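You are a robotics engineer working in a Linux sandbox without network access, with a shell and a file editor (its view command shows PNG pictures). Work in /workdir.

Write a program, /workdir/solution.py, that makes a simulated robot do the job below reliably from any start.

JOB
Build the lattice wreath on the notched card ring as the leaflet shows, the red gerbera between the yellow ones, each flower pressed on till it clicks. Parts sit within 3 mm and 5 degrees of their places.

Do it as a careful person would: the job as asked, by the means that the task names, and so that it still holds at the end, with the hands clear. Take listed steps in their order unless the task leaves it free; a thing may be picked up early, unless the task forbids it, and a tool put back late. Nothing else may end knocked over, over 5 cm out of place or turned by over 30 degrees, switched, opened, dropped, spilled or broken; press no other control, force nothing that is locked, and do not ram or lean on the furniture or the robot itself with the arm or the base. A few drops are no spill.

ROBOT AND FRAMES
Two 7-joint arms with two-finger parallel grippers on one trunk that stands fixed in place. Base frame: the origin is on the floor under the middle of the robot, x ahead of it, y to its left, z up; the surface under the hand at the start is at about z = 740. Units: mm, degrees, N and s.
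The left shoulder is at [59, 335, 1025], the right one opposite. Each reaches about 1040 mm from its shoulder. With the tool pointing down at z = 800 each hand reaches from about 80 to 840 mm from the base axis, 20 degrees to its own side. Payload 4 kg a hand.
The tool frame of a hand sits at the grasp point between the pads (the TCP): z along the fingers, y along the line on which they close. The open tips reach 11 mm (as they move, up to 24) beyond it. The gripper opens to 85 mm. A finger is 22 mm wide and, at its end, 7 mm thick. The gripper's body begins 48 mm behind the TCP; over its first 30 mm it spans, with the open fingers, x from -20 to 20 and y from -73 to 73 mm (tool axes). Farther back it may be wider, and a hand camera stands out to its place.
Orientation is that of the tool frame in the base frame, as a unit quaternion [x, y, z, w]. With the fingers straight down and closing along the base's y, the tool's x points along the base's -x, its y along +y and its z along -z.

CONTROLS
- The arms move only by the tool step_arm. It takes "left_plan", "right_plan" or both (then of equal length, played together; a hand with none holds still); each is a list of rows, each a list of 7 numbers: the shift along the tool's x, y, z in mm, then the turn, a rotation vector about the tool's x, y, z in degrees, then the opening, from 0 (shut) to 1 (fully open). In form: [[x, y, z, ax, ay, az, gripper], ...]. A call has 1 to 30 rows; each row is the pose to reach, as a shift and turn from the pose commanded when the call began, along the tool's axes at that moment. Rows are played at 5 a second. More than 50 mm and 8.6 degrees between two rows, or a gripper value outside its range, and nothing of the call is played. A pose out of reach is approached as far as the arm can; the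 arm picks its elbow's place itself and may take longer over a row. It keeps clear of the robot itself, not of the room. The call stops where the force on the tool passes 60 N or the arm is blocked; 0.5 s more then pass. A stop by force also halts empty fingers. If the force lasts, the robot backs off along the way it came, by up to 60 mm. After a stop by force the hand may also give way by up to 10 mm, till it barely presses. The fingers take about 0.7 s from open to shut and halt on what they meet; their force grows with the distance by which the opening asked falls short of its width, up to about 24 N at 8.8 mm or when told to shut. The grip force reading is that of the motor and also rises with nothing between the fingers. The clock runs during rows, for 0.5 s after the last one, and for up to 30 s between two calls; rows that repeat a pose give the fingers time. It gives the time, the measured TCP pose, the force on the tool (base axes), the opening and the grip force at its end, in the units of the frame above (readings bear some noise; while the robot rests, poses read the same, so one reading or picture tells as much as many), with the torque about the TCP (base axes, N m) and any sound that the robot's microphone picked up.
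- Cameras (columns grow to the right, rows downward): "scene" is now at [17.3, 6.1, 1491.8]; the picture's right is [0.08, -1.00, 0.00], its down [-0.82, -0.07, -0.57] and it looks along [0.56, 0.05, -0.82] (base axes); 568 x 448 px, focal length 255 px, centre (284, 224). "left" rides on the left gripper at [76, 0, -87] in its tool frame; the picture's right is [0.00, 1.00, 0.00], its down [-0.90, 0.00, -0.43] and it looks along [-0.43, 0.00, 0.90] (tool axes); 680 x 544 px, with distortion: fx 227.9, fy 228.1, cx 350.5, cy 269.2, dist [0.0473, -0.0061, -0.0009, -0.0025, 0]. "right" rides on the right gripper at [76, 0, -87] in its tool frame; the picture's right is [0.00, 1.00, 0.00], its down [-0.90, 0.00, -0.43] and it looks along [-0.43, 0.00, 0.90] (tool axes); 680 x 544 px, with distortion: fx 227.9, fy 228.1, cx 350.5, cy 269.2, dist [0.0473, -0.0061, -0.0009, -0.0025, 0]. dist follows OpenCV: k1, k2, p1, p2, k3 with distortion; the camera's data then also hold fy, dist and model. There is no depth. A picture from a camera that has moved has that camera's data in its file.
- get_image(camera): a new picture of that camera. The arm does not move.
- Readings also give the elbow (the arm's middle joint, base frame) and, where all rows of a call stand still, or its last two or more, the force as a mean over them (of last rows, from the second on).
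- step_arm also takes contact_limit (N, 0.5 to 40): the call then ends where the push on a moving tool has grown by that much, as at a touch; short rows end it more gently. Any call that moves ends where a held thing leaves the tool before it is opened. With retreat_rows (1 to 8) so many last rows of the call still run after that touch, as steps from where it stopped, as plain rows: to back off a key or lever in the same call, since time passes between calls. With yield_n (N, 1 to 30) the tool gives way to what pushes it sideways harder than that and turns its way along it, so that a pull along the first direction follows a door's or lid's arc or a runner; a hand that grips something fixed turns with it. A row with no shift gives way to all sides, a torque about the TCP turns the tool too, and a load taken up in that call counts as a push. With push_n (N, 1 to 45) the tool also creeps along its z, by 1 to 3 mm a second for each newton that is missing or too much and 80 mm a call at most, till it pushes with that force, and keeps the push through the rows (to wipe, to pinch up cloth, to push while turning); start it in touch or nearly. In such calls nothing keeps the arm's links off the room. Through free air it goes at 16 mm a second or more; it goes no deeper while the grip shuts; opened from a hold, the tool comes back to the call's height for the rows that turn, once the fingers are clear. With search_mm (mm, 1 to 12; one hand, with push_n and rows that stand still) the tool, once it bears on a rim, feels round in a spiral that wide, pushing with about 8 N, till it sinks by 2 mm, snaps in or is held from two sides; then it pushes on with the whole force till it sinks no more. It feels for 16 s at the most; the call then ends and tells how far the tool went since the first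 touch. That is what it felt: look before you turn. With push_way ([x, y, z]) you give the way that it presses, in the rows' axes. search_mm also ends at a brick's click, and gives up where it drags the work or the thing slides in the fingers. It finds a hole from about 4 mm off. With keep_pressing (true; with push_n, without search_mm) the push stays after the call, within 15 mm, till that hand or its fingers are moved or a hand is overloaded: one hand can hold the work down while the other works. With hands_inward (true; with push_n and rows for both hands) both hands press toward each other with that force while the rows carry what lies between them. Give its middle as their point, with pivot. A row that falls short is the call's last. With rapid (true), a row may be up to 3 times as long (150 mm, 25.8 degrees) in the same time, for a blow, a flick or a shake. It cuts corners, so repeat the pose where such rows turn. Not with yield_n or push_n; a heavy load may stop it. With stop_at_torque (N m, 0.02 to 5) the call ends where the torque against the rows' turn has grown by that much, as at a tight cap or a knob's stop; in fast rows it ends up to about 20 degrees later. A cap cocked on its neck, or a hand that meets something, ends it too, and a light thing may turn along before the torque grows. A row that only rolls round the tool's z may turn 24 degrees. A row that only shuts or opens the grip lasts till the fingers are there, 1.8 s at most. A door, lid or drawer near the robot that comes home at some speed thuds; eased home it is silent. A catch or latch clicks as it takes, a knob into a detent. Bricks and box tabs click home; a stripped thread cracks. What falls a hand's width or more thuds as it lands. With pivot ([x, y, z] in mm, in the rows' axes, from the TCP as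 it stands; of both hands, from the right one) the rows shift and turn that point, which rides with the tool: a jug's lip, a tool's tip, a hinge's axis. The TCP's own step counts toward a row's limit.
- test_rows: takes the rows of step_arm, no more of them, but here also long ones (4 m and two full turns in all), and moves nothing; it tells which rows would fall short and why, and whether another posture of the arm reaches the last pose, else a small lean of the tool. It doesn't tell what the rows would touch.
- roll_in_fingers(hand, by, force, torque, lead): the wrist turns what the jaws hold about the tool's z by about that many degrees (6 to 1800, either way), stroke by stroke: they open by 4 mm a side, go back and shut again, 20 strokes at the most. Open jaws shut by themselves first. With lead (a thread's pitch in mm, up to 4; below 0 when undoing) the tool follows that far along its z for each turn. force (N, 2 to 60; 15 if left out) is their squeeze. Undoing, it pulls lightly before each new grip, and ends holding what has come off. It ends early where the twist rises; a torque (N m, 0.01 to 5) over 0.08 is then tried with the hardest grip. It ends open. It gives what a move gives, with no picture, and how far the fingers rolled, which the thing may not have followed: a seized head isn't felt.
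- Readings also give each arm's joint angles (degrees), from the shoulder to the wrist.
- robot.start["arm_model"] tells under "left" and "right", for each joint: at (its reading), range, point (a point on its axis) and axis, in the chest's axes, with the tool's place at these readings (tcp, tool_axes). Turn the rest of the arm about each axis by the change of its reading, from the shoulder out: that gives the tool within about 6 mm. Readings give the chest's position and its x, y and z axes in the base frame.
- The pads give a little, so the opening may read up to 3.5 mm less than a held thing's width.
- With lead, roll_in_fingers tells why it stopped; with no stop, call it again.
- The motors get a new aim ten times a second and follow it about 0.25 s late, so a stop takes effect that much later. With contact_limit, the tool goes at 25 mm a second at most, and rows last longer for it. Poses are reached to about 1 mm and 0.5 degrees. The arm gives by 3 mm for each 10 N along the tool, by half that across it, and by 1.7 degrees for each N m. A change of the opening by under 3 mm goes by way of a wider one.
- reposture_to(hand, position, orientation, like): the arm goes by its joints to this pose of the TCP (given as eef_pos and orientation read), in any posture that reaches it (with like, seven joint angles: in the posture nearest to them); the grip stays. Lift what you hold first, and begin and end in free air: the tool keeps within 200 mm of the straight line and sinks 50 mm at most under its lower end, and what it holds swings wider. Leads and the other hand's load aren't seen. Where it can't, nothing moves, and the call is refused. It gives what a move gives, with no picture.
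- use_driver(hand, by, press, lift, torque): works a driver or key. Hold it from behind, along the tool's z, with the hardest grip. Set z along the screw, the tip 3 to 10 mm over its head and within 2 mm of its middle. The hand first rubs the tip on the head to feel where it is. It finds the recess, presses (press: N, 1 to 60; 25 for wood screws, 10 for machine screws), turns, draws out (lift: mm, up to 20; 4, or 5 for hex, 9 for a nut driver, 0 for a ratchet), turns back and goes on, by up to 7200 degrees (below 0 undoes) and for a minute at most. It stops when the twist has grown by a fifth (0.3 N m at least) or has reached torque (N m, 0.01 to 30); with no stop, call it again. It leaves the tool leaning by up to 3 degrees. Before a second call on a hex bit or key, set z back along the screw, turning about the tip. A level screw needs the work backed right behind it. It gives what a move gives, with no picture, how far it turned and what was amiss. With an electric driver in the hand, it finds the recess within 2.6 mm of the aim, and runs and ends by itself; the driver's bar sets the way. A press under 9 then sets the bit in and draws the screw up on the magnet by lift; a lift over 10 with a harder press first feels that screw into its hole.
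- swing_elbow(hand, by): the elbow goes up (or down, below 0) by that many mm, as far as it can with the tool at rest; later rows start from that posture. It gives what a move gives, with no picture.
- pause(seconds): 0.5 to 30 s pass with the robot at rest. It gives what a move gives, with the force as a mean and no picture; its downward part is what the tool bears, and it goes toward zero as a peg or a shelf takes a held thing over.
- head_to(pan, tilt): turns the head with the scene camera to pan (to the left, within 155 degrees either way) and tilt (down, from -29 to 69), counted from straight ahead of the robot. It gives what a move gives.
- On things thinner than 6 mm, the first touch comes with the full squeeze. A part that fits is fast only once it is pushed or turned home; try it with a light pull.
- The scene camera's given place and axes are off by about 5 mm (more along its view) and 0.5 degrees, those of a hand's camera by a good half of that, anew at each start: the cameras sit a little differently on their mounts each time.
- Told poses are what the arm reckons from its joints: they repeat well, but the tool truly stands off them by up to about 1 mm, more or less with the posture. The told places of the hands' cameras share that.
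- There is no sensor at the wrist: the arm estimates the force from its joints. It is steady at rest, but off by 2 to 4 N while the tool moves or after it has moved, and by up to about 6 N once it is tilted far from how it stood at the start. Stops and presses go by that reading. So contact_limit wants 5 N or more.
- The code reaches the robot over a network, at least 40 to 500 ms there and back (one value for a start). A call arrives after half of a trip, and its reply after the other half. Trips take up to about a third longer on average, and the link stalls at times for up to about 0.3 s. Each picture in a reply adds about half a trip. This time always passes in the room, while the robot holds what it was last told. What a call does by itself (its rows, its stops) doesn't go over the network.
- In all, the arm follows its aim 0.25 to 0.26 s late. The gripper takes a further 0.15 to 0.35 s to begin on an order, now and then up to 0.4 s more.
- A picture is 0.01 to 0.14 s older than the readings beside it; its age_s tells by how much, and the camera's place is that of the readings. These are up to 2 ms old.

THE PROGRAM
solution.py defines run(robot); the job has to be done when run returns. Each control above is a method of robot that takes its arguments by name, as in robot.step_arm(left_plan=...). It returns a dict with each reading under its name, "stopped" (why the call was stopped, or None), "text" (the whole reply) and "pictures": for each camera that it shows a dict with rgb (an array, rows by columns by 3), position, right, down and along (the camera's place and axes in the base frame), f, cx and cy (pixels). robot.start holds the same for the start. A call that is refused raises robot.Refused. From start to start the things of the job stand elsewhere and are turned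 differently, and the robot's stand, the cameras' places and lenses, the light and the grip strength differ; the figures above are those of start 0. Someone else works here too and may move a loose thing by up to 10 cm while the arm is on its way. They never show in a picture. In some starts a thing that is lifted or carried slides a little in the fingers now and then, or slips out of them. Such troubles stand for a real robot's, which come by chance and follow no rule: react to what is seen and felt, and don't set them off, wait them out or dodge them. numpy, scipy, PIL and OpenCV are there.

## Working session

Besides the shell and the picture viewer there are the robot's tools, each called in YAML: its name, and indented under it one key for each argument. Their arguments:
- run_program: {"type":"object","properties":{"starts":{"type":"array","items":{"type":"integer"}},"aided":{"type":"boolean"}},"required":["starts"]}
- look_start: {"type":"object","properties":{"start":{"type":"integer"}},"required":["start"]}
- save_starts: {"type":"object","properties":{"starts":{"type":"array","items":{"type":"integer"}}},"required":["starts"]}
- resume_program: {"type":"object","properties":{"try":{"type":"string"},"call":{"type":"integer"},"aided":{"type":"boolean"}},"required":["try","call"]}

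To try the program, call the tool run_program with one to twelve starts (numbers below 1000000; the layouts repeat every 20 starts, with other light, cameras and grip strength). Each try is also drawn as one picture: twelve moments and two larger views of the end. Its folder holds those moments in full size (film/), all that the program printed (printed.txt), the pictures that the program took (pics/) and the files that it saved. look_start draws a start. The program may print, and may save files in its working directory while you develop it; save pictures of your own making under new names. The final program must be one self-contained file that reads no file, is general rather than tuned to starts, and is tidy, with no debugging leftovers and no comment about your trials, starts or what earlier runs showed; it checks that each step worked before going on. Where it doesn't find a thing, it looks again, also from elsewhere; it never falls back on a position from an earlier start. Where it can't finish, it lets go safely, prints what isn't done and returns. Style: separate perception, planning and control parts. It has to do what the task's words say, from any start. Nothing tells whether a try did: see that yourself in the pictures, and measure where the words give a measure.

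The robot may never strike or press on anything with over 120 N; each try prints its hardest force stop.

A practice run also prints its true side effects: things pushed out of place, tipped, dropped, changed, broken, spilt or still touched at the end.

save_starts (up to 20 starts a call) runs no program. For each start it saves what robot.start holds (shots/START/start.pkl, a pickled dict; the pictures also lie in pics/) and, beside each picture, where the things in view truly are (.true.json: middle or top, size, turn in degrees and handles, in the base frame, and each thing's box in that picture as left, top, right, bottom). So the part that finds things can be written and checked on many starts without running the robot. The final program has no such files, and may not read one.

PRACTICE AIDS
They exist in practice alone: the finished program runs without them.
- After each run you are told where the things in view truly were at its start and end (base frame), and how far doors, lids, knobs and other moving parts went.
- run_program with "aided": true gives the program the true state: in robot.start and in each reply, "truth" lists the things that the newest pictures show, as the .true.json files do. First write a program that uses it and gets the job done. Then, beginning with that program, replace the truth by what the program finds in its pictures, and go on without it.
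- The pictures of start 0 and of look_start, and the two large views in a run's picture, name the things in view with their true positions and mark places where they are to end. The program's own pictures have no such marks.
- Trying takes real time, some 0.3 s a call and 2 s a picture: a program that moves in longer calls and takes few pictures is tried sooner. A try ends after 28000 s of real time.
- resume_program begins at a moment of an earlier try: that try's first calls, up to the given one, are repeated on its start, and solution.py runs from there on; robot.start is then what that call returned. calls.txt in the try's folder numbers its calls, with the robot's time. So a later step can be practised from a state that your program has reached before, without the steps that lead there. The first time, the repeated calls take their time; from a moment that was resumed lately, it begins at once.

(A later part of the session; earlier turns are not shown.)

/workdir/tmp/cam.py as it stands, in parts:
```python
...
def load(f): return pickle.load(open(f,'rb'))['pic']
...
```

View /workdir/tmp/a.png

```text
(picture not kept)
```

```bash
cd /workdir
cat > src/a_model.py <<'EOF'
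"""Builds the lattice wreath: two layers of sticks, the plait, four ferns, five flowers.

The file has five parts: the model of the kit and the robot, perception, planning,
control, and the job that ties them together. Units are mm, degrees and newtons.
"""
from dataclasses import dataclass
from functools import cached_property

import cv2
import numpy as np
from scipy import ndimage
from scipy.optimize import least_squares, minimize
from scipy.spatial.transform import Rotation

# ======================================================================================
# Model: the kit, the robot and a little geometry
# ======================================================================================

TABLE = 740.0                       # each arm's heights are shifted so that this holds

RING_OUTER, RING_INNER, RING_HEIGHT = 144.0, 116.0, 20.0
NOTCH_PITCH, NOTCH_WIDTH, NOTCH_PLAY = 38.0, 8.3, 1.5
STICK_LENGTH = {"short": 226.0, "long": 264.0}
STICK_RADIUS = 3.5
LAYER_HEIGHT = (8.5, 15.5)          # of the sticks' axes, in the deep and shallow notches

PEG_CIRCLE, PEG_HEIGHT = 130.0, 53.0
PEG_ANGLES = (-8.5, -45.0, -81.5, 116.5, 153.5)
PLAIT_WIDTH, PLAIT_HEIGHT, EYELET_HEIGHT = 33.0, 14.0, 15.0
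COLLAR_RADIUS, HOLE_RADIUS, COLLAR_HEIGHT = 8.0, 3.4, 9.0
LEAF_STATIONS = (8, 15, 25, 35, 45, 55, 65, 75, 85, 95, 101)    # from the collar's middle
LEAF_HALF_WIDTHS = (1.5, 7, 13, 16, 17, 16.5, 14, 10, 6, 2, 0)
LEAF_HEIGHT = 3.0
FLOWER_RADIUS = {"yellow": 27.5, "red": 27.5, "white": 22.0}
PETAL_HEIGHT, FLOWER_SEAT = 17.0, 43.0

# What the leaflet shows, by peg: the fern's turn from the outward direction, the flower.
FERN_TURNS = {0: 100.3, 2: -100.3, 3: -100.3, 4: 100.3}
FLOWER_COLOURS = {0: "yellow", 1: "red", 2: "yellow", 3: "white", 4: "white"}

SIDE = {"left": 1.0, "right": -1.0}
SHOULDER = np.array([59.0, 335.0, 1025.0])
ARM_SPAN, WRIST_TO_TCP, FULL_OPENING = 722.0, 310.0, 85.0
TOOL_DOWN = np.diag([-1.0, 1.0, -1.0])
CAMERA_PLACE = np.array([76.2, 0.0, -86.8])
CAMERA_AXES = np.array([[0, 1, 0], [-0.90278, 0, -0.4301], [-0.4301, 0, 0.90278]]).T
UP = np.array([0.0, 0.0, 1.0])


def unit(vector):
    return vector / (np.linalg.norm(vector, axis=-1, keepdims=True) + 1e-12)


def heading(angle):
    """The level unit vector(s) at this angle from the x axis."""
    angle = np.radians(angle)
    return np.stack([np.cos(angle), np.sin(angle), np.zeros_like(angle)], axis=-1)


def angle_of(vector):
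    return float(np.degrees(np.arctan2(vector[1], vector[0])))


def wrap(angle, period=360.0):
    return (angle + period / 2) % period - period / 2


def turn(vector):
    return Rotation.from_rotvec(np.array(vector, float), degrees=True).as_matrix()


def turn_vector(matrix):
    return Rotation.from_matrix(matrix).as_rotvec(degrees=True)


def at_height(point, height):
    """The point above or below this one that lies so high over the table."""
    return np.array([point[0], point[1], TABLE + height])


def level_distance(a, b):
    return np.linalg.norm((np.asarray(a) - b)[..., :2], axis=-1)


def segment_distance(points, a, b):
    """Distance of points from the segment a-b, seen from above."""
    span, offset = (b - a)[:2], (points - a)[..., :2]
    share = np.clip(offset @ span / (span @ span + 1e-9), 0, 1)
    return np.linalg.norm(offset - share[..., None] * span, axis=-1)


def tip_reach(opening):
    """How far the finger tips stand beyond the TCP at this opening."""
    return np.sqrt(57.15 ** 2 - (opening / 2 - 5.5) ** 2) - 32.9


@dataclass
class Frame:
    """A rigid placement: its origin and its axes, as columns."""
    origin: np.ndarray
    axes: np.ndarray

    @staticmethod
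    def level(origin, yaw):
        return Frame(np.array(origin, float), turn(UP * yaw))

    def __call__(self, points):
        return np.asarray(points, float) @ self.axes.T + self.origin

    def __matmul__(self, other):
        return Frame(self(other.origin), self.axes @ other.axes)

    def inverse(self):
        return Frame(-self.origin @ self.axes, self.axes.T)

    def moved(self, shift, rotation=(0, 0, 0)):
        """Shifted, and turned about its own origin, along the outer axes."""
        return Frame(self.origin + shift, turn(rotation) @ self.axes)

    @property
    def yaw(self):
        return angle_of(self.axes[:, 0])

    @property
    def tilt(self):
        return float(np.degrees(np.arccos(np.clip(self.axes[2, 2], -1, 1))))


@dataclass(eq=False)
class Part:
    """A piece of the kit and where it is.

    A stick's frame is at its middle, x along it. A fern's is under its collar, x towards
    the leaf's tip. A flower's is under its hub, and the plait's under its middle.
    """
    kind: str                       # short, long, fern, plait, or a flower's colour
    frame: Frame
    length: float = 0.0             # of a stick, as far as it was seen

    @property
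    def place(self):
        return self.frame.origin

    @property
    def ends(self):
        if self.kind == "fern":
            return self.frame([[0, 0, 0], [LEAF_STATIONS[-1], 0, 0]])
        return self.frame([[-self.length / 2, 0, 0], [self.length / 2, 0, 0]])


@dataclass(frozen=True)
class Slot:
    """A pair of notches. Layer 0 runs along the ring's y, layer 1 along its x."""
    layer: int
    index: int

    @property
    def kind(self):
        return "short" if abs(self.index) == 2 else "long"

    @property
    def frame(self):
        yaw = 90.0 * (1 - self.layer)
        across = heading(yaw + 90) * NOTCH_PITCH * self.index
        return Frame.level(across + UP * LAYER_HEIGHT[self.layer], yaw)

    @property
    def free_span(self):
        """Half of the length over which the stick is clear of the ring."""
        return float(np.sqrt(RING_INNER ** 2 - (NOTCH_PITCH * self.index) ** 2))


SLOTS = [Slot(layer, index) for layer in (0, 1) for index in (0, -1, 1, -2, 2)]
PEGS = heading(np.array(PEG_ANGLES)) * PEG_CIRCLE


def stick_between(a, b):
    along = unit(b - a)
    across = unit(np.cross(UP, along))
    length = float(np.linalg.norm(b - a))
    kind = min(STICK_LENGTH, key=lambda name: abs(STICK_LENGTH[name] - length))
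    axes = np.column_stack([along, across, np.cross(along, across)])
    return Part(kind, Frame((a + b) / 2, axes), length)


EOF
cat > src/b_view.py <<'EOF'
# ======================================================================================
# Perception: pictures
# ======================================================================================

def blur(image, sigma):
    return cv2.GaussianBlur(np.asarray(image, np.float32), (0, 0), sigma)


def ramp(values, low, high):
    return np.clip((values - low) / (high - low), 0, 1).astype(np.float32)


def correlate(image, kernel):
    return cv2.filter2D(np.asarray(image, np.float32), -1, kernel.astype(np.float32),
                        borderType=cv2.BORDER_CONSTANT)


def band(inner, outer, scale, extent=None):
    """A kernel that averages over the distances from inner to outer."""
    half = int(np.ceil((extent or outer) * scale)) + 1
    radius = np.hypot(*np.mgrid[-half:half + 1, -half:half + 1])
    kernel = np.clip(outer * scale - radius + 0.5, 0, 1)
    if inner > 0:
        kernel = kernel * np.clip(radius - inner * scale + 0.5, 0, 1)
    return kernel / kernel.sum()


def row_peaks(scores):
    """For each row: where it is highest, to a fraction of a step, and how high."""
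    index = scores[:, 1:-1].argmax(axis=1) + 1
    before, top, after = (scores[np.arange(len(scores)), index + k] for k in (-1, 0, 1))
    fraction = np.clip((before - after) / (2 * (before - 2 * top + after) - 1e-9), -1, 1)
    return index + fraction, np.where(top >= np.maximum(before, after), top, 0.0)


class Grid:
    """Evenly spaced points on a frame's x-y plane: rows along x, columns along y."""

    def __init__(self, frame, half_x, half_y, scale):
        self.frame, self.scale = frame, scale
        self.x, self.y = (np.arange(-int(half * scale), int(half * scale) + 1) / scale
                          for half in (half_x, half_y))
        self.points = (frame.origin + self.x[:, None, None] * frame.axes[:, 0]
                       + self.y[None, :, None] * frame.axes[:, 1])

    def peak(self, score):
        """The point with the highest score, and that score."""
        inner = score[1:-1, 1:-1]
        i, j = np.unravel_index(inner.argmax(), inner.shape)
        (di, dj), _ = row_peaks(np.array([score[i:i + 3, j + 1], score[i + 1, j:j + 3]]))
        point = self.frame([self.x[i] + di / self.scale, self.y[j] + dj / self.scale, 0])
        return point, float(inner[i, j])

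    def peaks(self, score, least, apart):
        """The cells with the locally highest scores, best first."""
        size = 2 * int(apart * self.scale) + 1
        tops = (score >= ndimage.maximum_filter(score, size)) & (score > least)
        return sorted(map(tuple, np.argwhere(tops)), key=lambda cell: -score[cell])


class View:
    """A picture with its camera. Colours are taken relative to the table's green."""

    def __init__(self, picture, mount=np.zeros(6), height_error=0.0, opening=None):
        self.rgb = np.asarray(picture["rgb"])
        self.focal = np.array([picture["f"], picture.get("fy", picture["f"])], float)
        self.middle = np.array([picture["cx"], picture["cy"]], float) - 0.5
        self.distortion = np.array(picture.get("dist", np.zeros(5)), float)
        self.opening = opening
        axes = np.column_stack([picture["right"], picture["down"], picture["along"]])
        self.told = Frame(picture["position"] - UP * height_error, turn(turn_vector(axes)))
        self.tool = self.told @ Frame(CAMERA_PLACE, CAMERA_AXES).inverse()
        self.camera = self.mounted(mount)

    def mounted(self, mount):
        """The camera's frame if it is so far off its nominal seat."""
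        return self.told @ Frame(mount[:3], turn(mount[3:]))

    def project(self, points, camera=None):
        camera = camera or self.camera
        local = (points - camera.origin) @ camera.axes
        depth = np.maximum(local[..., 2], 1e-3)
        x, y = np.clip(local[..., 0] / depth, -2, 2), np.clip(local[..., 1] / depth, -2, 2)
        k1, k2, p1, p2, k3 = self.distortion
        r2 = x * x + y * y
        gain = 1 + r2 * (k1 + r2 * (k2 + r2 * k3))
        bent = [x * gain + 2 * p1 * x * y + p2 * (r2 + 2 * x * x),
                y * gain + 2 * p2 * x * y + p1 * (r2 + 2 * y * y)]
        return np.stack(bent, axis=-1) * self.focal + self.middle

    @staticmethod
    def read(image, pixels):
        return cv2.remap(image, pixels.astype(np.float32), None, cv2.INTER_LINEAR)

    def sample(self, points, *images):
        """The images' values at a two-dimensional array of points in space."""
        pixels = self.project(points)
        values = [self.read(image, pixels) for image in images]
        return values if len(values) > 1 else values[0]

    def footprint(self, height, scale):
        """A level grid over what the picture shows well enough."""
        drop = self.camera.origin[2] - TABLE
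        ahead = self.camera.origin + self.camera.axes[:, 2] * drop
        half = min(1.5 * drop, 750.0)
        return Grid(Frame.level(at_height(ahead, height), 0), half, half, scale)

    @cached_property
    def clear(self):
        """One where the picture shows the room, zero on the gripper and the border."""
        mask = np.zeros(self.rgb.shape[:2], np.float32)
        mask[2:-2, 2:-2] = 1
        if self.opening is None:
            return mask
        half, tip = self.opening / 2, tip_reach(self.opening)
        boxes = [(12.5, half - 0.5, half + 9, tip - 40, tip + 1),
                 (11, half + 5, half + 17, tip - 45, tip - 3),
                 (17, half - 0.5, half + 30, tip - 52, tip - 36),
                 (22, half * 0.6 - 1, half + 38, tip - 75, tip - 46),
                 (25, 0, 110, -90, -46)]
        for side in (-1, 1):
            for x, y0, y1, z0, z1 in boxes:
                corners = [[a, side * b, c] for a in (-x, x) for b in (y0, y1) for c in (z0, z1)]
                pixels = self.project(self.tool(corners)).round().astype(np.int32)
                cv2.fillConvexPoly(mask, cv2.convexHull(pixels), 0)
        return mask

    @cached_property
    def relative(self):
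        """The logarithm of each colour channel over that of the table."""
        logs = np.log(blur(self.rgb, 0.6) + 8)
        some = logs[::3, ::3][self.clear[::3, ::3] > 0]
        red, green, blue = some.T
        table = ((green > red + 0.015) & (green > blue + 0.05) & (green < blue + 0.36)
                 & (green > 4.2) & (green < 5.55))
        return logs - np.median(some[table] if table.sum() > 50 else some, axis=0)

    @cached_property
    def warm(self):
        """Red over green: high on card, wood, brass and petals."""
        return (self.relative[..., 0] - self.relative[..., 1]) * self.clear

    @cached_property
    def rich(self):
        """Green over blue: high on what is yellow or leaf green, below zero on white."""
        return (self.relative[..., 1] - self.relative[..., 2]) * self.clear

    @cached_property
    def bright(self):
        return blur(self.rgb[..., 0] * 0.7 + self.rgb[..., 1] * 0.3, 0.6)

    @cached_property
    def straw(self):
        """High on the sticks."""
        warm = np.maximum(self.warm, 0)
        return warm + np.clip(self.rich, 0, 2.5 * warm)

    @cached_property
    def leafy(self):
        """Near one on the ferns."""
        return (ramp(self.rich - 1.2 * self.warm, 0.07, 0.2)
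                * ramp(self.warm - 0.2 * np.minimum(self.rich, 0.4), 0.07, 0.02))

    @cached_property
    def bare(self):
        """Near one on the bare table."""
        return ramp(np.hypot(1.3 * self.warm, self.rich), 0.17, 0.11) * self.clear


def triangulate(views, points):
    """The point nearest to the sight lines through these points, and their miss."""
    across = [np.eye(3) - np.outer(ray, ray)
              for ray in (unit(p - view.camera.origin) for view, p in zip(views, points))]
    point = np.linalg.solve(sum(across), sum(m @ p for m, p in zip(across, points)))
    return point, max(np.linalg.norm(m @ (point - p)) for m, p in zip(across, points))


def seen_at(view, point, height):
    """Where the sight line through a point is so high over the table."""
    eye = view.camera.origin
    return eye + (point - eye) * (TABLE + height - eye[2]) / (point[2] - eye[2])


EOF
cat > src/c_ring.py <<'EOF'
# ======================================================================================
# Perception: the ring, the lattice in it, and the hand cameras' seats
# ======================================================================================

@dataclass
class Edges:
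    """Model points, each with a line in the picture on which it was found."""
    points: np.ndarray
    pixels: np.ndarray
    normals: np.ndarray
    glare: np.ndarray               # one where a bright face may look too large
    expected: int

    def __add__(self, other):
        arrays = ("points", "pixels", "normals", "glare")
        return Edges(*(np.concatenate([getattr(self, a), getattr(other, a)]) for a in arrays),
                     self.expected + other.expected)

    def misses(self, view, frame, spread, camera=None):
        offsets = view.project(frame(self.points), camera) - self.pixels
        return (offsets * self.normals).sum(axis=1) + spread * self.glare


def find_hoops(view):
    """Middles of the ring-sized hoops in view, as (point, roughness of the surface)."""
    grid = view.footprint(RING_HEIGHT - 4, 0.33)
    warm, bare, clear = view.sample(grid.points, view.warm, view.bare, view.clear)
    solid = ramp(warm, 0.04, 0.11)

    def share(image, inner, outer):
        kernel = band(inner, outer, grid.scale)
        return correlate(image, kernel) / np.maximum(correlate(clear, kernel), 0.4)

    score = (share(solid, RING_INNER + 3, RING_OUTER - 3) - 1
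             + 0.5 * share(bare, 75, RING_INNER - 8)
             + 0.5 * share(bare, RING_OUTER + 5, RING_OUTER + 20))
    circles = heading(np.arange(0, 360.0)) * np.arange(123, 138.0, 2)[:, None, None]
    hoops = []
    for cell in grid.peaks(score, 0.42, 100):
        bright, seen = view.sample(grid.points[cell] + circles, view.bright, view.clear)
        grain = np.abs(np.log((bright + 8) / (np.roll(bright, 2, axis=1) + 8)))
        hoops.append((at_height(grid.points[cell], 0), float(np.percentile(grain[seen > 0.5], 40))))
    return hoops


def ring_outline(filled):
    """Points on the edges of the ring's top face, with normals that lead off the face."""
    points, normals = [], []
    outward = heading(np.arange(1, 360, 2.0))
    for radius, sign in ((RING_OUTER, 1), (RING_INNER, -1)):
        to_notch = np.abs(np.abs(outward[:, :2, None]) * radius - NOTCH_PITCH * np.arange(3))
        whole = to_notch.min(axis=(1, 2)) > 6.5
        points += list(outward[whole] * radius)
        normals += list(outward[whole] * sign)
    for slot in SLOTS:
        if slot in filled:
            continue
        frame, end = slot.frame, STICK_LENGTH[slot.kind] / 2 + NOTCH_PLAY
        for way in (-1, 1):
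            for side in (-1, 1):
                for along in np.arange(slot.free_span + 6, end - 2, 2.5):
                    points.append(frame([way * along, side * NOTCH_WIDTH / 2, 0]))
                    normals.append(-side * frame.axes[:, 1])
                points.append(frame([way * end, side, 0]))
                normals.append(-way * frame.axes[:, 0])
    return np.array(points) * [1, 1, 0] + UP * RING_HEIGHT, np.array(normals)


def picture_normals(view, points, normals):
    """Pixels of points on level lines, and the lines' normals in the picture."""
    pixels = view.project(points)
    along = unit(view.project(points + np.cross(normals, UP)) - pixels)
    across = view.project(points + normals) - pixels
    return pixels, unit(across - along * (across * along).sum(axis=1, keepdims=True))


def match_outline(view, ring, filled, reach):
    """Looks for the top face's edges within so many pixels of where they should be."""
    points, normals = ring_outline(filled)
    pixels, across = picture_normals(view, ring(points), normals @ ring.axes.T)
    steps = np.arange(-reach - 1, reach + 1.01, 0.5)
    lines = pixels[:, None] + across[:, None] * steps[:, None]
    values = view.read(view.bright, lines)
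    seen = view.read(view.clear, lines).min(axis=1) > 0.99
    index, drop = row_peaks(values[:, :-3] - values[:, 3:])
    pixels = pixels + across * (steps[0] + 0.5 * (index + 1.5))[:, None]
    found = seen & (drop > 6)
    return Edges(points[found], pixels[found], across[found], np.ones(found.sum()), seen.sum())


def stick_middles(view, points, along, reach):
    """Looks sideways from each point for a stick: its middle, its contrast, and if seen."""
    across = unit(np.cross(along, points - view.camera.origin))
    steps = np.arange(-reach - 5.5, reach + 5.51, 0.5)
    straw, clear = view.sample(points[:, None] + across[:, None] * steps[:, None],
                               view.straw, view.clear)
    rise = straw[:, 6:] - straw[:, :-6]
    index, contrast = row_peaks(np.sqrt(np.maximum(rise[:, :-14], 0)
                                        * np.maximum(-rise[:, 14:], 0)))
    middles = points + across * (steps[0] + 0.5 * (index + 10))[:, None]
    return middles, contrast, clear.min(axis=1) > 0.99


def match_lattice(view, ring, filled, reach):
    """Looks for the laid sticks within so many mm of where they should be."""
    rows = [(slot.frame, np.arange(8 - slot.free_span, slot.free_span - 8, 5)) for slot in filled]
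    points = np.concatenate([f.origin + np.outer(x, f.axes[:, 0]) for f, x in rows])
    along = np.concatenate([np.tile(f.axes[:, 0], (len(x), 1)) for f, x in rows]) @ ring.axes.T
    middles, contrast, seen = stick_middles(view, ring(points), along, reach)
    found = seen & (contrast > max(0.06, 0.55 * np.percentile(contrast * seen, 90)))
    pixels, across = picture_normals(view, middles, np.cross(UP, along))
    return Edges(points[found], pixels[found], across[found], np.zeros(found.sum()), seen.sum())


def fit_ring(view, ring, filled=(), covered=False, slack=1.0):
    """Refines the ring's frame on its edges and its sticks; None if they aren't there.

    Slack is how far, in mm, the camera's own place may be off.
    """
    change = np.zeros(7)
    stiffness = np.array([0.01, 0.01, 3 / slack, 20 / slack, 20 / slack, 0.05, 3])
    for reach in (6, 3, 2):
        frame = ring.moved(change[:3], change[3:6])
        edges = match_lattice(view, frame, filled, reach) if filled else None
        if not covered:
            outline = match_outline(view, frame, filled, reach)
            edges = edges + outline if edges else outline
        if len(edges.points) < 40:
            return None

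        def misses(x):
            return edges.misses(view, ring.moved(x[:3], x[3:6]), x[6])

        change = least_squares(lambda x: np.r_[misses(x), x * stiffness], change,
                               loss="soft_l1", f_scale=0.3, max_nfev=25).x
    if (np.abs(misses(change)) < 0.8).sum() < max(35, 0.42 * edges.expected):
        return None
    return ring.moved(change[:3], change[3:6]), edges


def best_ring_yaw(view, middle, near, filled):
    """The turn, within 45 degrees of near, at which the notches or the sticks show."""
    def evidence(yaw):
        ring, total = Frame.level(middle, yaw), 0.0
        for slot in filled or SLOTS:
            if filled:
                along, lift, image = np.arange(-80.0, 81, 8), 0.0, view.straw
            else:
                along = np.outer([-1, 1], slot.free_span + np.arange(4, 16, 2)).ravel()
                lift, image = RING_HEIGHT - LAYER_HEIGHT[slot.layer], -view.bright
            local = [[[x, y, lift] for x in along] for y in (-10, 0, 10)]
            values, clear = view.sample((ring @ slot.frame)(local), image, view.clear)
            total += ((values[1] - values[::2].max(axis=0)) * clear.min(axis=0)).sum()
        return total
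    return max(near + np.arange(-45, 45, 1.5), key=evidence)


def locate_ring(view, guess, filled=(), covered=False, slack=1.0, search=False):
    """The ring's frame and edges in this view, looked for afresh if it has moved."""
    fit = None if search else fit_ring(view, guess, filled, covered, slack)
    if fit and level_distance(fit[0].origin, guess.origin) < 3:
        return fit
    for middle, _ in find_hoops(view):
        if level_distance(middle, guess.origin) < 150:
            yaw = best_ring_yaw(view, middle, guess.yaw, filled)
            return fit_ring(view, Frame.level(middle, yaw), filled, covered, slack) or fit
    return fit


def turn_to_pegs(views, ring):
    """The notches repeat every quarter turn; the pegs tell which quarter is meant."""
    def evidence(frame):
        total = 0.0
        for view in views:
            for foot in frame(PEGS):
                shaft = foot + np.outer(np.arange(PEG_HEIGHT - 12, PEG_HEIGHT, 2), UP)
                across = unit(np.cross(UP, foot - view.camera.origin))
                lines = shaft + across * np.array([-5, 0, 5])[:, None, None]
                warm, clear = view.sample(lines, view.warm, view.clear)
                total += (np.maximum(warm[1] - warm[::2].max(axis=0), 0) * clear.min(axis=0)).sum()
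        return total
    return max((Frame.level(ring.origin, ring.yaw + 90 * k) for k in range(4)), key=evidence)


def calibrate_mount(views, guess):
    """How a hand's camera sits, from views of the empty ring: (mount, ring) or None."""
    fits = [(view, locate_ring(view, guess, slack=30, search=True)) for view in views]
    fits = [(view, *fit) for view, fit in fits if fit]
    if len(fits) < max(4, len(views) - 1):
        return None
    first = Frame.level(at_height(fits[0][1].origin, 0), fits[0][1].yaw)
    arm_stiffness = np.array([1.2, 1.2, 1.2, 6, 6, 6, 1])

    def ring_of(x):
        return first.moved([x[6], x[7], 0], UP * x[8])

    def residuals(x):
        own = x[9:].reshape(-1, 7)
        parts = [x[:6] * [0.15, 0.15, 0.15, 1.5, 1.5, 1.5], (own * arm_stiffness).ravel()]
        for (view, _, edges), error in zip(fits, own):
            camera = view.mounted(x[:6]).moved(error[:3], error[3:6])
            misses = edges.misses(view, ring_of(x), error[6], camera)
            parts.append(misses / (1 + (misses / 0.4) ** 2) ** 0.25)
        return np.concatenate(parts)

    x = least_squares(residuals, np.zeros(9 + 7 * len(fits)), method="lm", ftol=1e-5).x
    if np.abs(x[9:].reshape(-1, 7)[:, :3]).max() > 2.0:
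        return None
    return x[:6], ring_of(x)


def stick_is_seated(view, ring, slot):
    """Seen from the side, a stick that rides on a notch's rim is off its line."""
    frame = ring @ slot.frame
    along = np.arange(10 - slot.free_span, slot.free_span - 10, 3)
    points = frame.origin + np.outer(along, frame.axes[:, 0])
    middles, contrast, seen = stick_middles(view, points, frame.axes[:, 0], 4)
    found = seen & (contrast > max(0.06, 0.55 * np.percentile(contrast, 85)))
    if found.sum() < max(12, 0.4 * seen.sum()):
        return False
    across = unit(np.cross(frame.axes[:, 0], frame.origin - view.camera.origin))
    line, _ = robust_line(along[found], (middles - points)[found] @ across)
    half = STICK_LENGTH[slot.kind] / 2
    return bool(np.abs(np.polyval(line, [-half, half])).max() < 2.0)


def robust_line(x, y, tolerance=0.8):
    """The straight line that most of the points lie on, and which of them do."""
    i, j = np.triu_indices(len(x), max(1, len(x) // 4))
    slope = (y[j] - y[i]) / (x[j] - x[i])
    misses = np.abs(y - y[i, None] - slope[:, None] * (x - x[i, None]))
    on_line = misses[np.minimum(misses, tolerance).sum(axis=1).argmin()] < tolerance
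    return np.polyfit(x[on_line], y[on_line], 1), on_line


EOF
cat > build.sh <<'EOF'
#!/bin/bash
cd /workdir; cat src/[a-z]_*.py > tmp/sol.py; cp tmp/sol.py solution.py
if [ "$1" = dev ]; then cat src/dev.py >> solution.py; fi
EOF
chmod +x build.sh; cat src/[a-z]_*.py > tmp/sol.py; cd tmp; cat > tl.py <<'EOF'
import pickle,json,time,glob,os,sys
from sol import *
import sol
from cam import load,save,loadpic
np.set_printoptions(suppress=True,precision=2,linewidth=200)
def start(s):
    d=pickle.load(open(f'../shots/{s}/start.pkl','rb'));T={}
    for c in ['scene','left','right']:
        for t in json.load(open(f'../shots/{s}/pics/000_{c}.true.json'))['things']: T[(t['name'],tuple(t['centre']))]=t
    return {c:View(p,opening=None if c=='scene' else 85) for c,p in d['pictures'].items()},list(T.values())
def named(T,n): return [t for t in T if n in t['name']]
def tile(I,n):
    I=[np.dstack([i]*3) if i.ndim==2 else i for i in I];I=[(np.clip(i,0,1)*255).astype(np.uint8) if i.dtype!=np.uint8 else i for i in I]
    I+=[I[0]*0]*(-len(I)%n);return np.vstack([np.hstack(I[i:i+n]) for i in range(0,len(I),n)])
EOF
cat > t.py <<'EOF'
from tl import *
for h in('right','left'):
    V=[View(load(f'../runs/004_start0/cal_{h}{i}.pkl'),opening=85) for i in range(7)]
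    t=time.time();m,r=calibrate_mount(V,Frame.level([410,60,740],0));print(m,r.origin,r.yaw,time.time()-t)
    for v in V:v.camera=v.mounted(m)
    print(turn_to_pegs(V,r).yaw,[np.r_[f[0].origin-[397,50,740],f[0].yaw] for f in(locate_ring(v,r) for v in V)])
for s in range(20):
    V,T=start(s);o=''
    for c,v in V.items():
        o+=' |'+c[0]
        for p,g in find_hoops(v):
            t=min(T,key=lambda t:level_distance(t['centre'],p));o+=f" {t['name'][0]} {level_distance(t['centre'],p):.0f} {g:.3f}"
    print(s,o)
EOF
python3 t.py
```

```text
[ 0.13  3.35 -3.81  0.24 -0.08  0.01] [397.39  50.15 740.  ] 0.05358645832004357 2.7833642959594727
0.05358645832004358 [array([0.5 , 0.14, 0.03, 0.06]), array([ 0.65, -0.04, -0.03,  0.06]), array([ 0.8 , -0.37,  0.17, -0.01]), array([ 0.76,  0.15, -0.13,  0.05]), array([ 0.73,  0.32, -0.11,  0.06]), array([ 0.79,  0.32, -0.14,  0.08]), array([1.06, 0.31, 0.15, 0.07])]
[ 0.46  1.05  5.34 -0.08  0.21  0.17] [397.67  50.04 740.  ] -0.012297057445565671 3.076385259628296
-0.012297057445565673 [array([ 0.52,  0.01, -0.11, -0.01]), array([ 1.03, -0.3 , -0.  , -0.01]), array([ 1.2 , -0.21,  0.11,  0.01]), array([ 0.76, -0.13, -0.18, -0.04]), array([0.91, 0.15, 0.18, 0.01]), array([1.12, 0.1 , 0.16, 0.03]), array([ 0.94, -0.13, -0.02, -0.02])]
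0  |s n 2 0.014 b 8 0.050 |r n 3 0.010 b 15 0.114 |l b 5 0.114 n 4 0.006 n 251 0.049
1  |s b 11 0.039 n 2 0.014 |r n 1 0.015 b 8 0.111 |l n 5 0.005 b 6 0.117
2  |s b 14 0.047 n 6 0.017 |r n 2 0.008 |l b 7 0.128 n 6 0.010 n 249 0.048
3  |s n 10 0.018 b 14 0.046 |r n 2 0.002 |l n 6 0.005 b 7 0.139
4  |s n 7 0.012 b 10 0.093 |r n 7 0.015 |l n 3 0.013 b 6 0.157
5  |s n 2 0.016 b 7 0.042 |r n 5 0.010 b 16 0.089 |l n 8 0.008 b 7 0.156
6  |s n 7 0.017 b 8 0.078 |r n 6 0.008 |l n 7 0.013 b 6 0.095
7  |s b 11 0.091 n 9 0.015 |r n 2 0.013 b 18 0.098 |l b 5 0.181 n 5 0.008
8  |s n 9 0.016 b 12 0.048 |r n 3 0.011 |l n 1 0.012 b 6 0.104
9  |s n 4 0.016 b 5 0.058 |r n 2 0.012 b 11 0.128 |l n 6 0.010 b 4 0.129
10  |s b 13 0.051 n 9 0.018 |r b 8 0.117 n 2 0.014 |l b 3 0.152 n 8 0.012
11  |s n 10 0.013 b 8 0.077 |r n 3 0.010 |l n 5 0.014 b 5 0.110
12  |s n 5 0.016 b 12 0.049 |r n 1 0.016 b 15 0.126 |l n 3 0.019 b 3 0.109
13  |s b 10 0.054 n 13 0.019 |r n 10 0.008 |l n 5 0.012 b 3 0.102
14  |s n 2 0.016 b 2 0.079 |r b 15 0.119 n 3 0.014 |l n 6 0.012 b 3 0.120
15  |s n 6 0.016 b 7 0.054 |r n 3 0.013 b 8 0.114 |l n 3 0.008 b 2 0.140
16  |s n 10 0.013 b 7 0.072 |r n 4 0.015 |l n 7 0.010 b 3 0.144
17  |s b 13 0.050 n 13 0.019 |r n 3 0.019 b 12 0.124 |l b 8 0.097 n 8 0.016
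18  |s n 4 0.014 b 6 0.075 |r n 5 0.010 b 19 0.151 |l n 4 0.012 b 4 0.128
19  |s b 3 0.086 n 1 0.018 |r n 0 0.014 b 7 0.142 |l n 6 0.009 b 4 0.175
```

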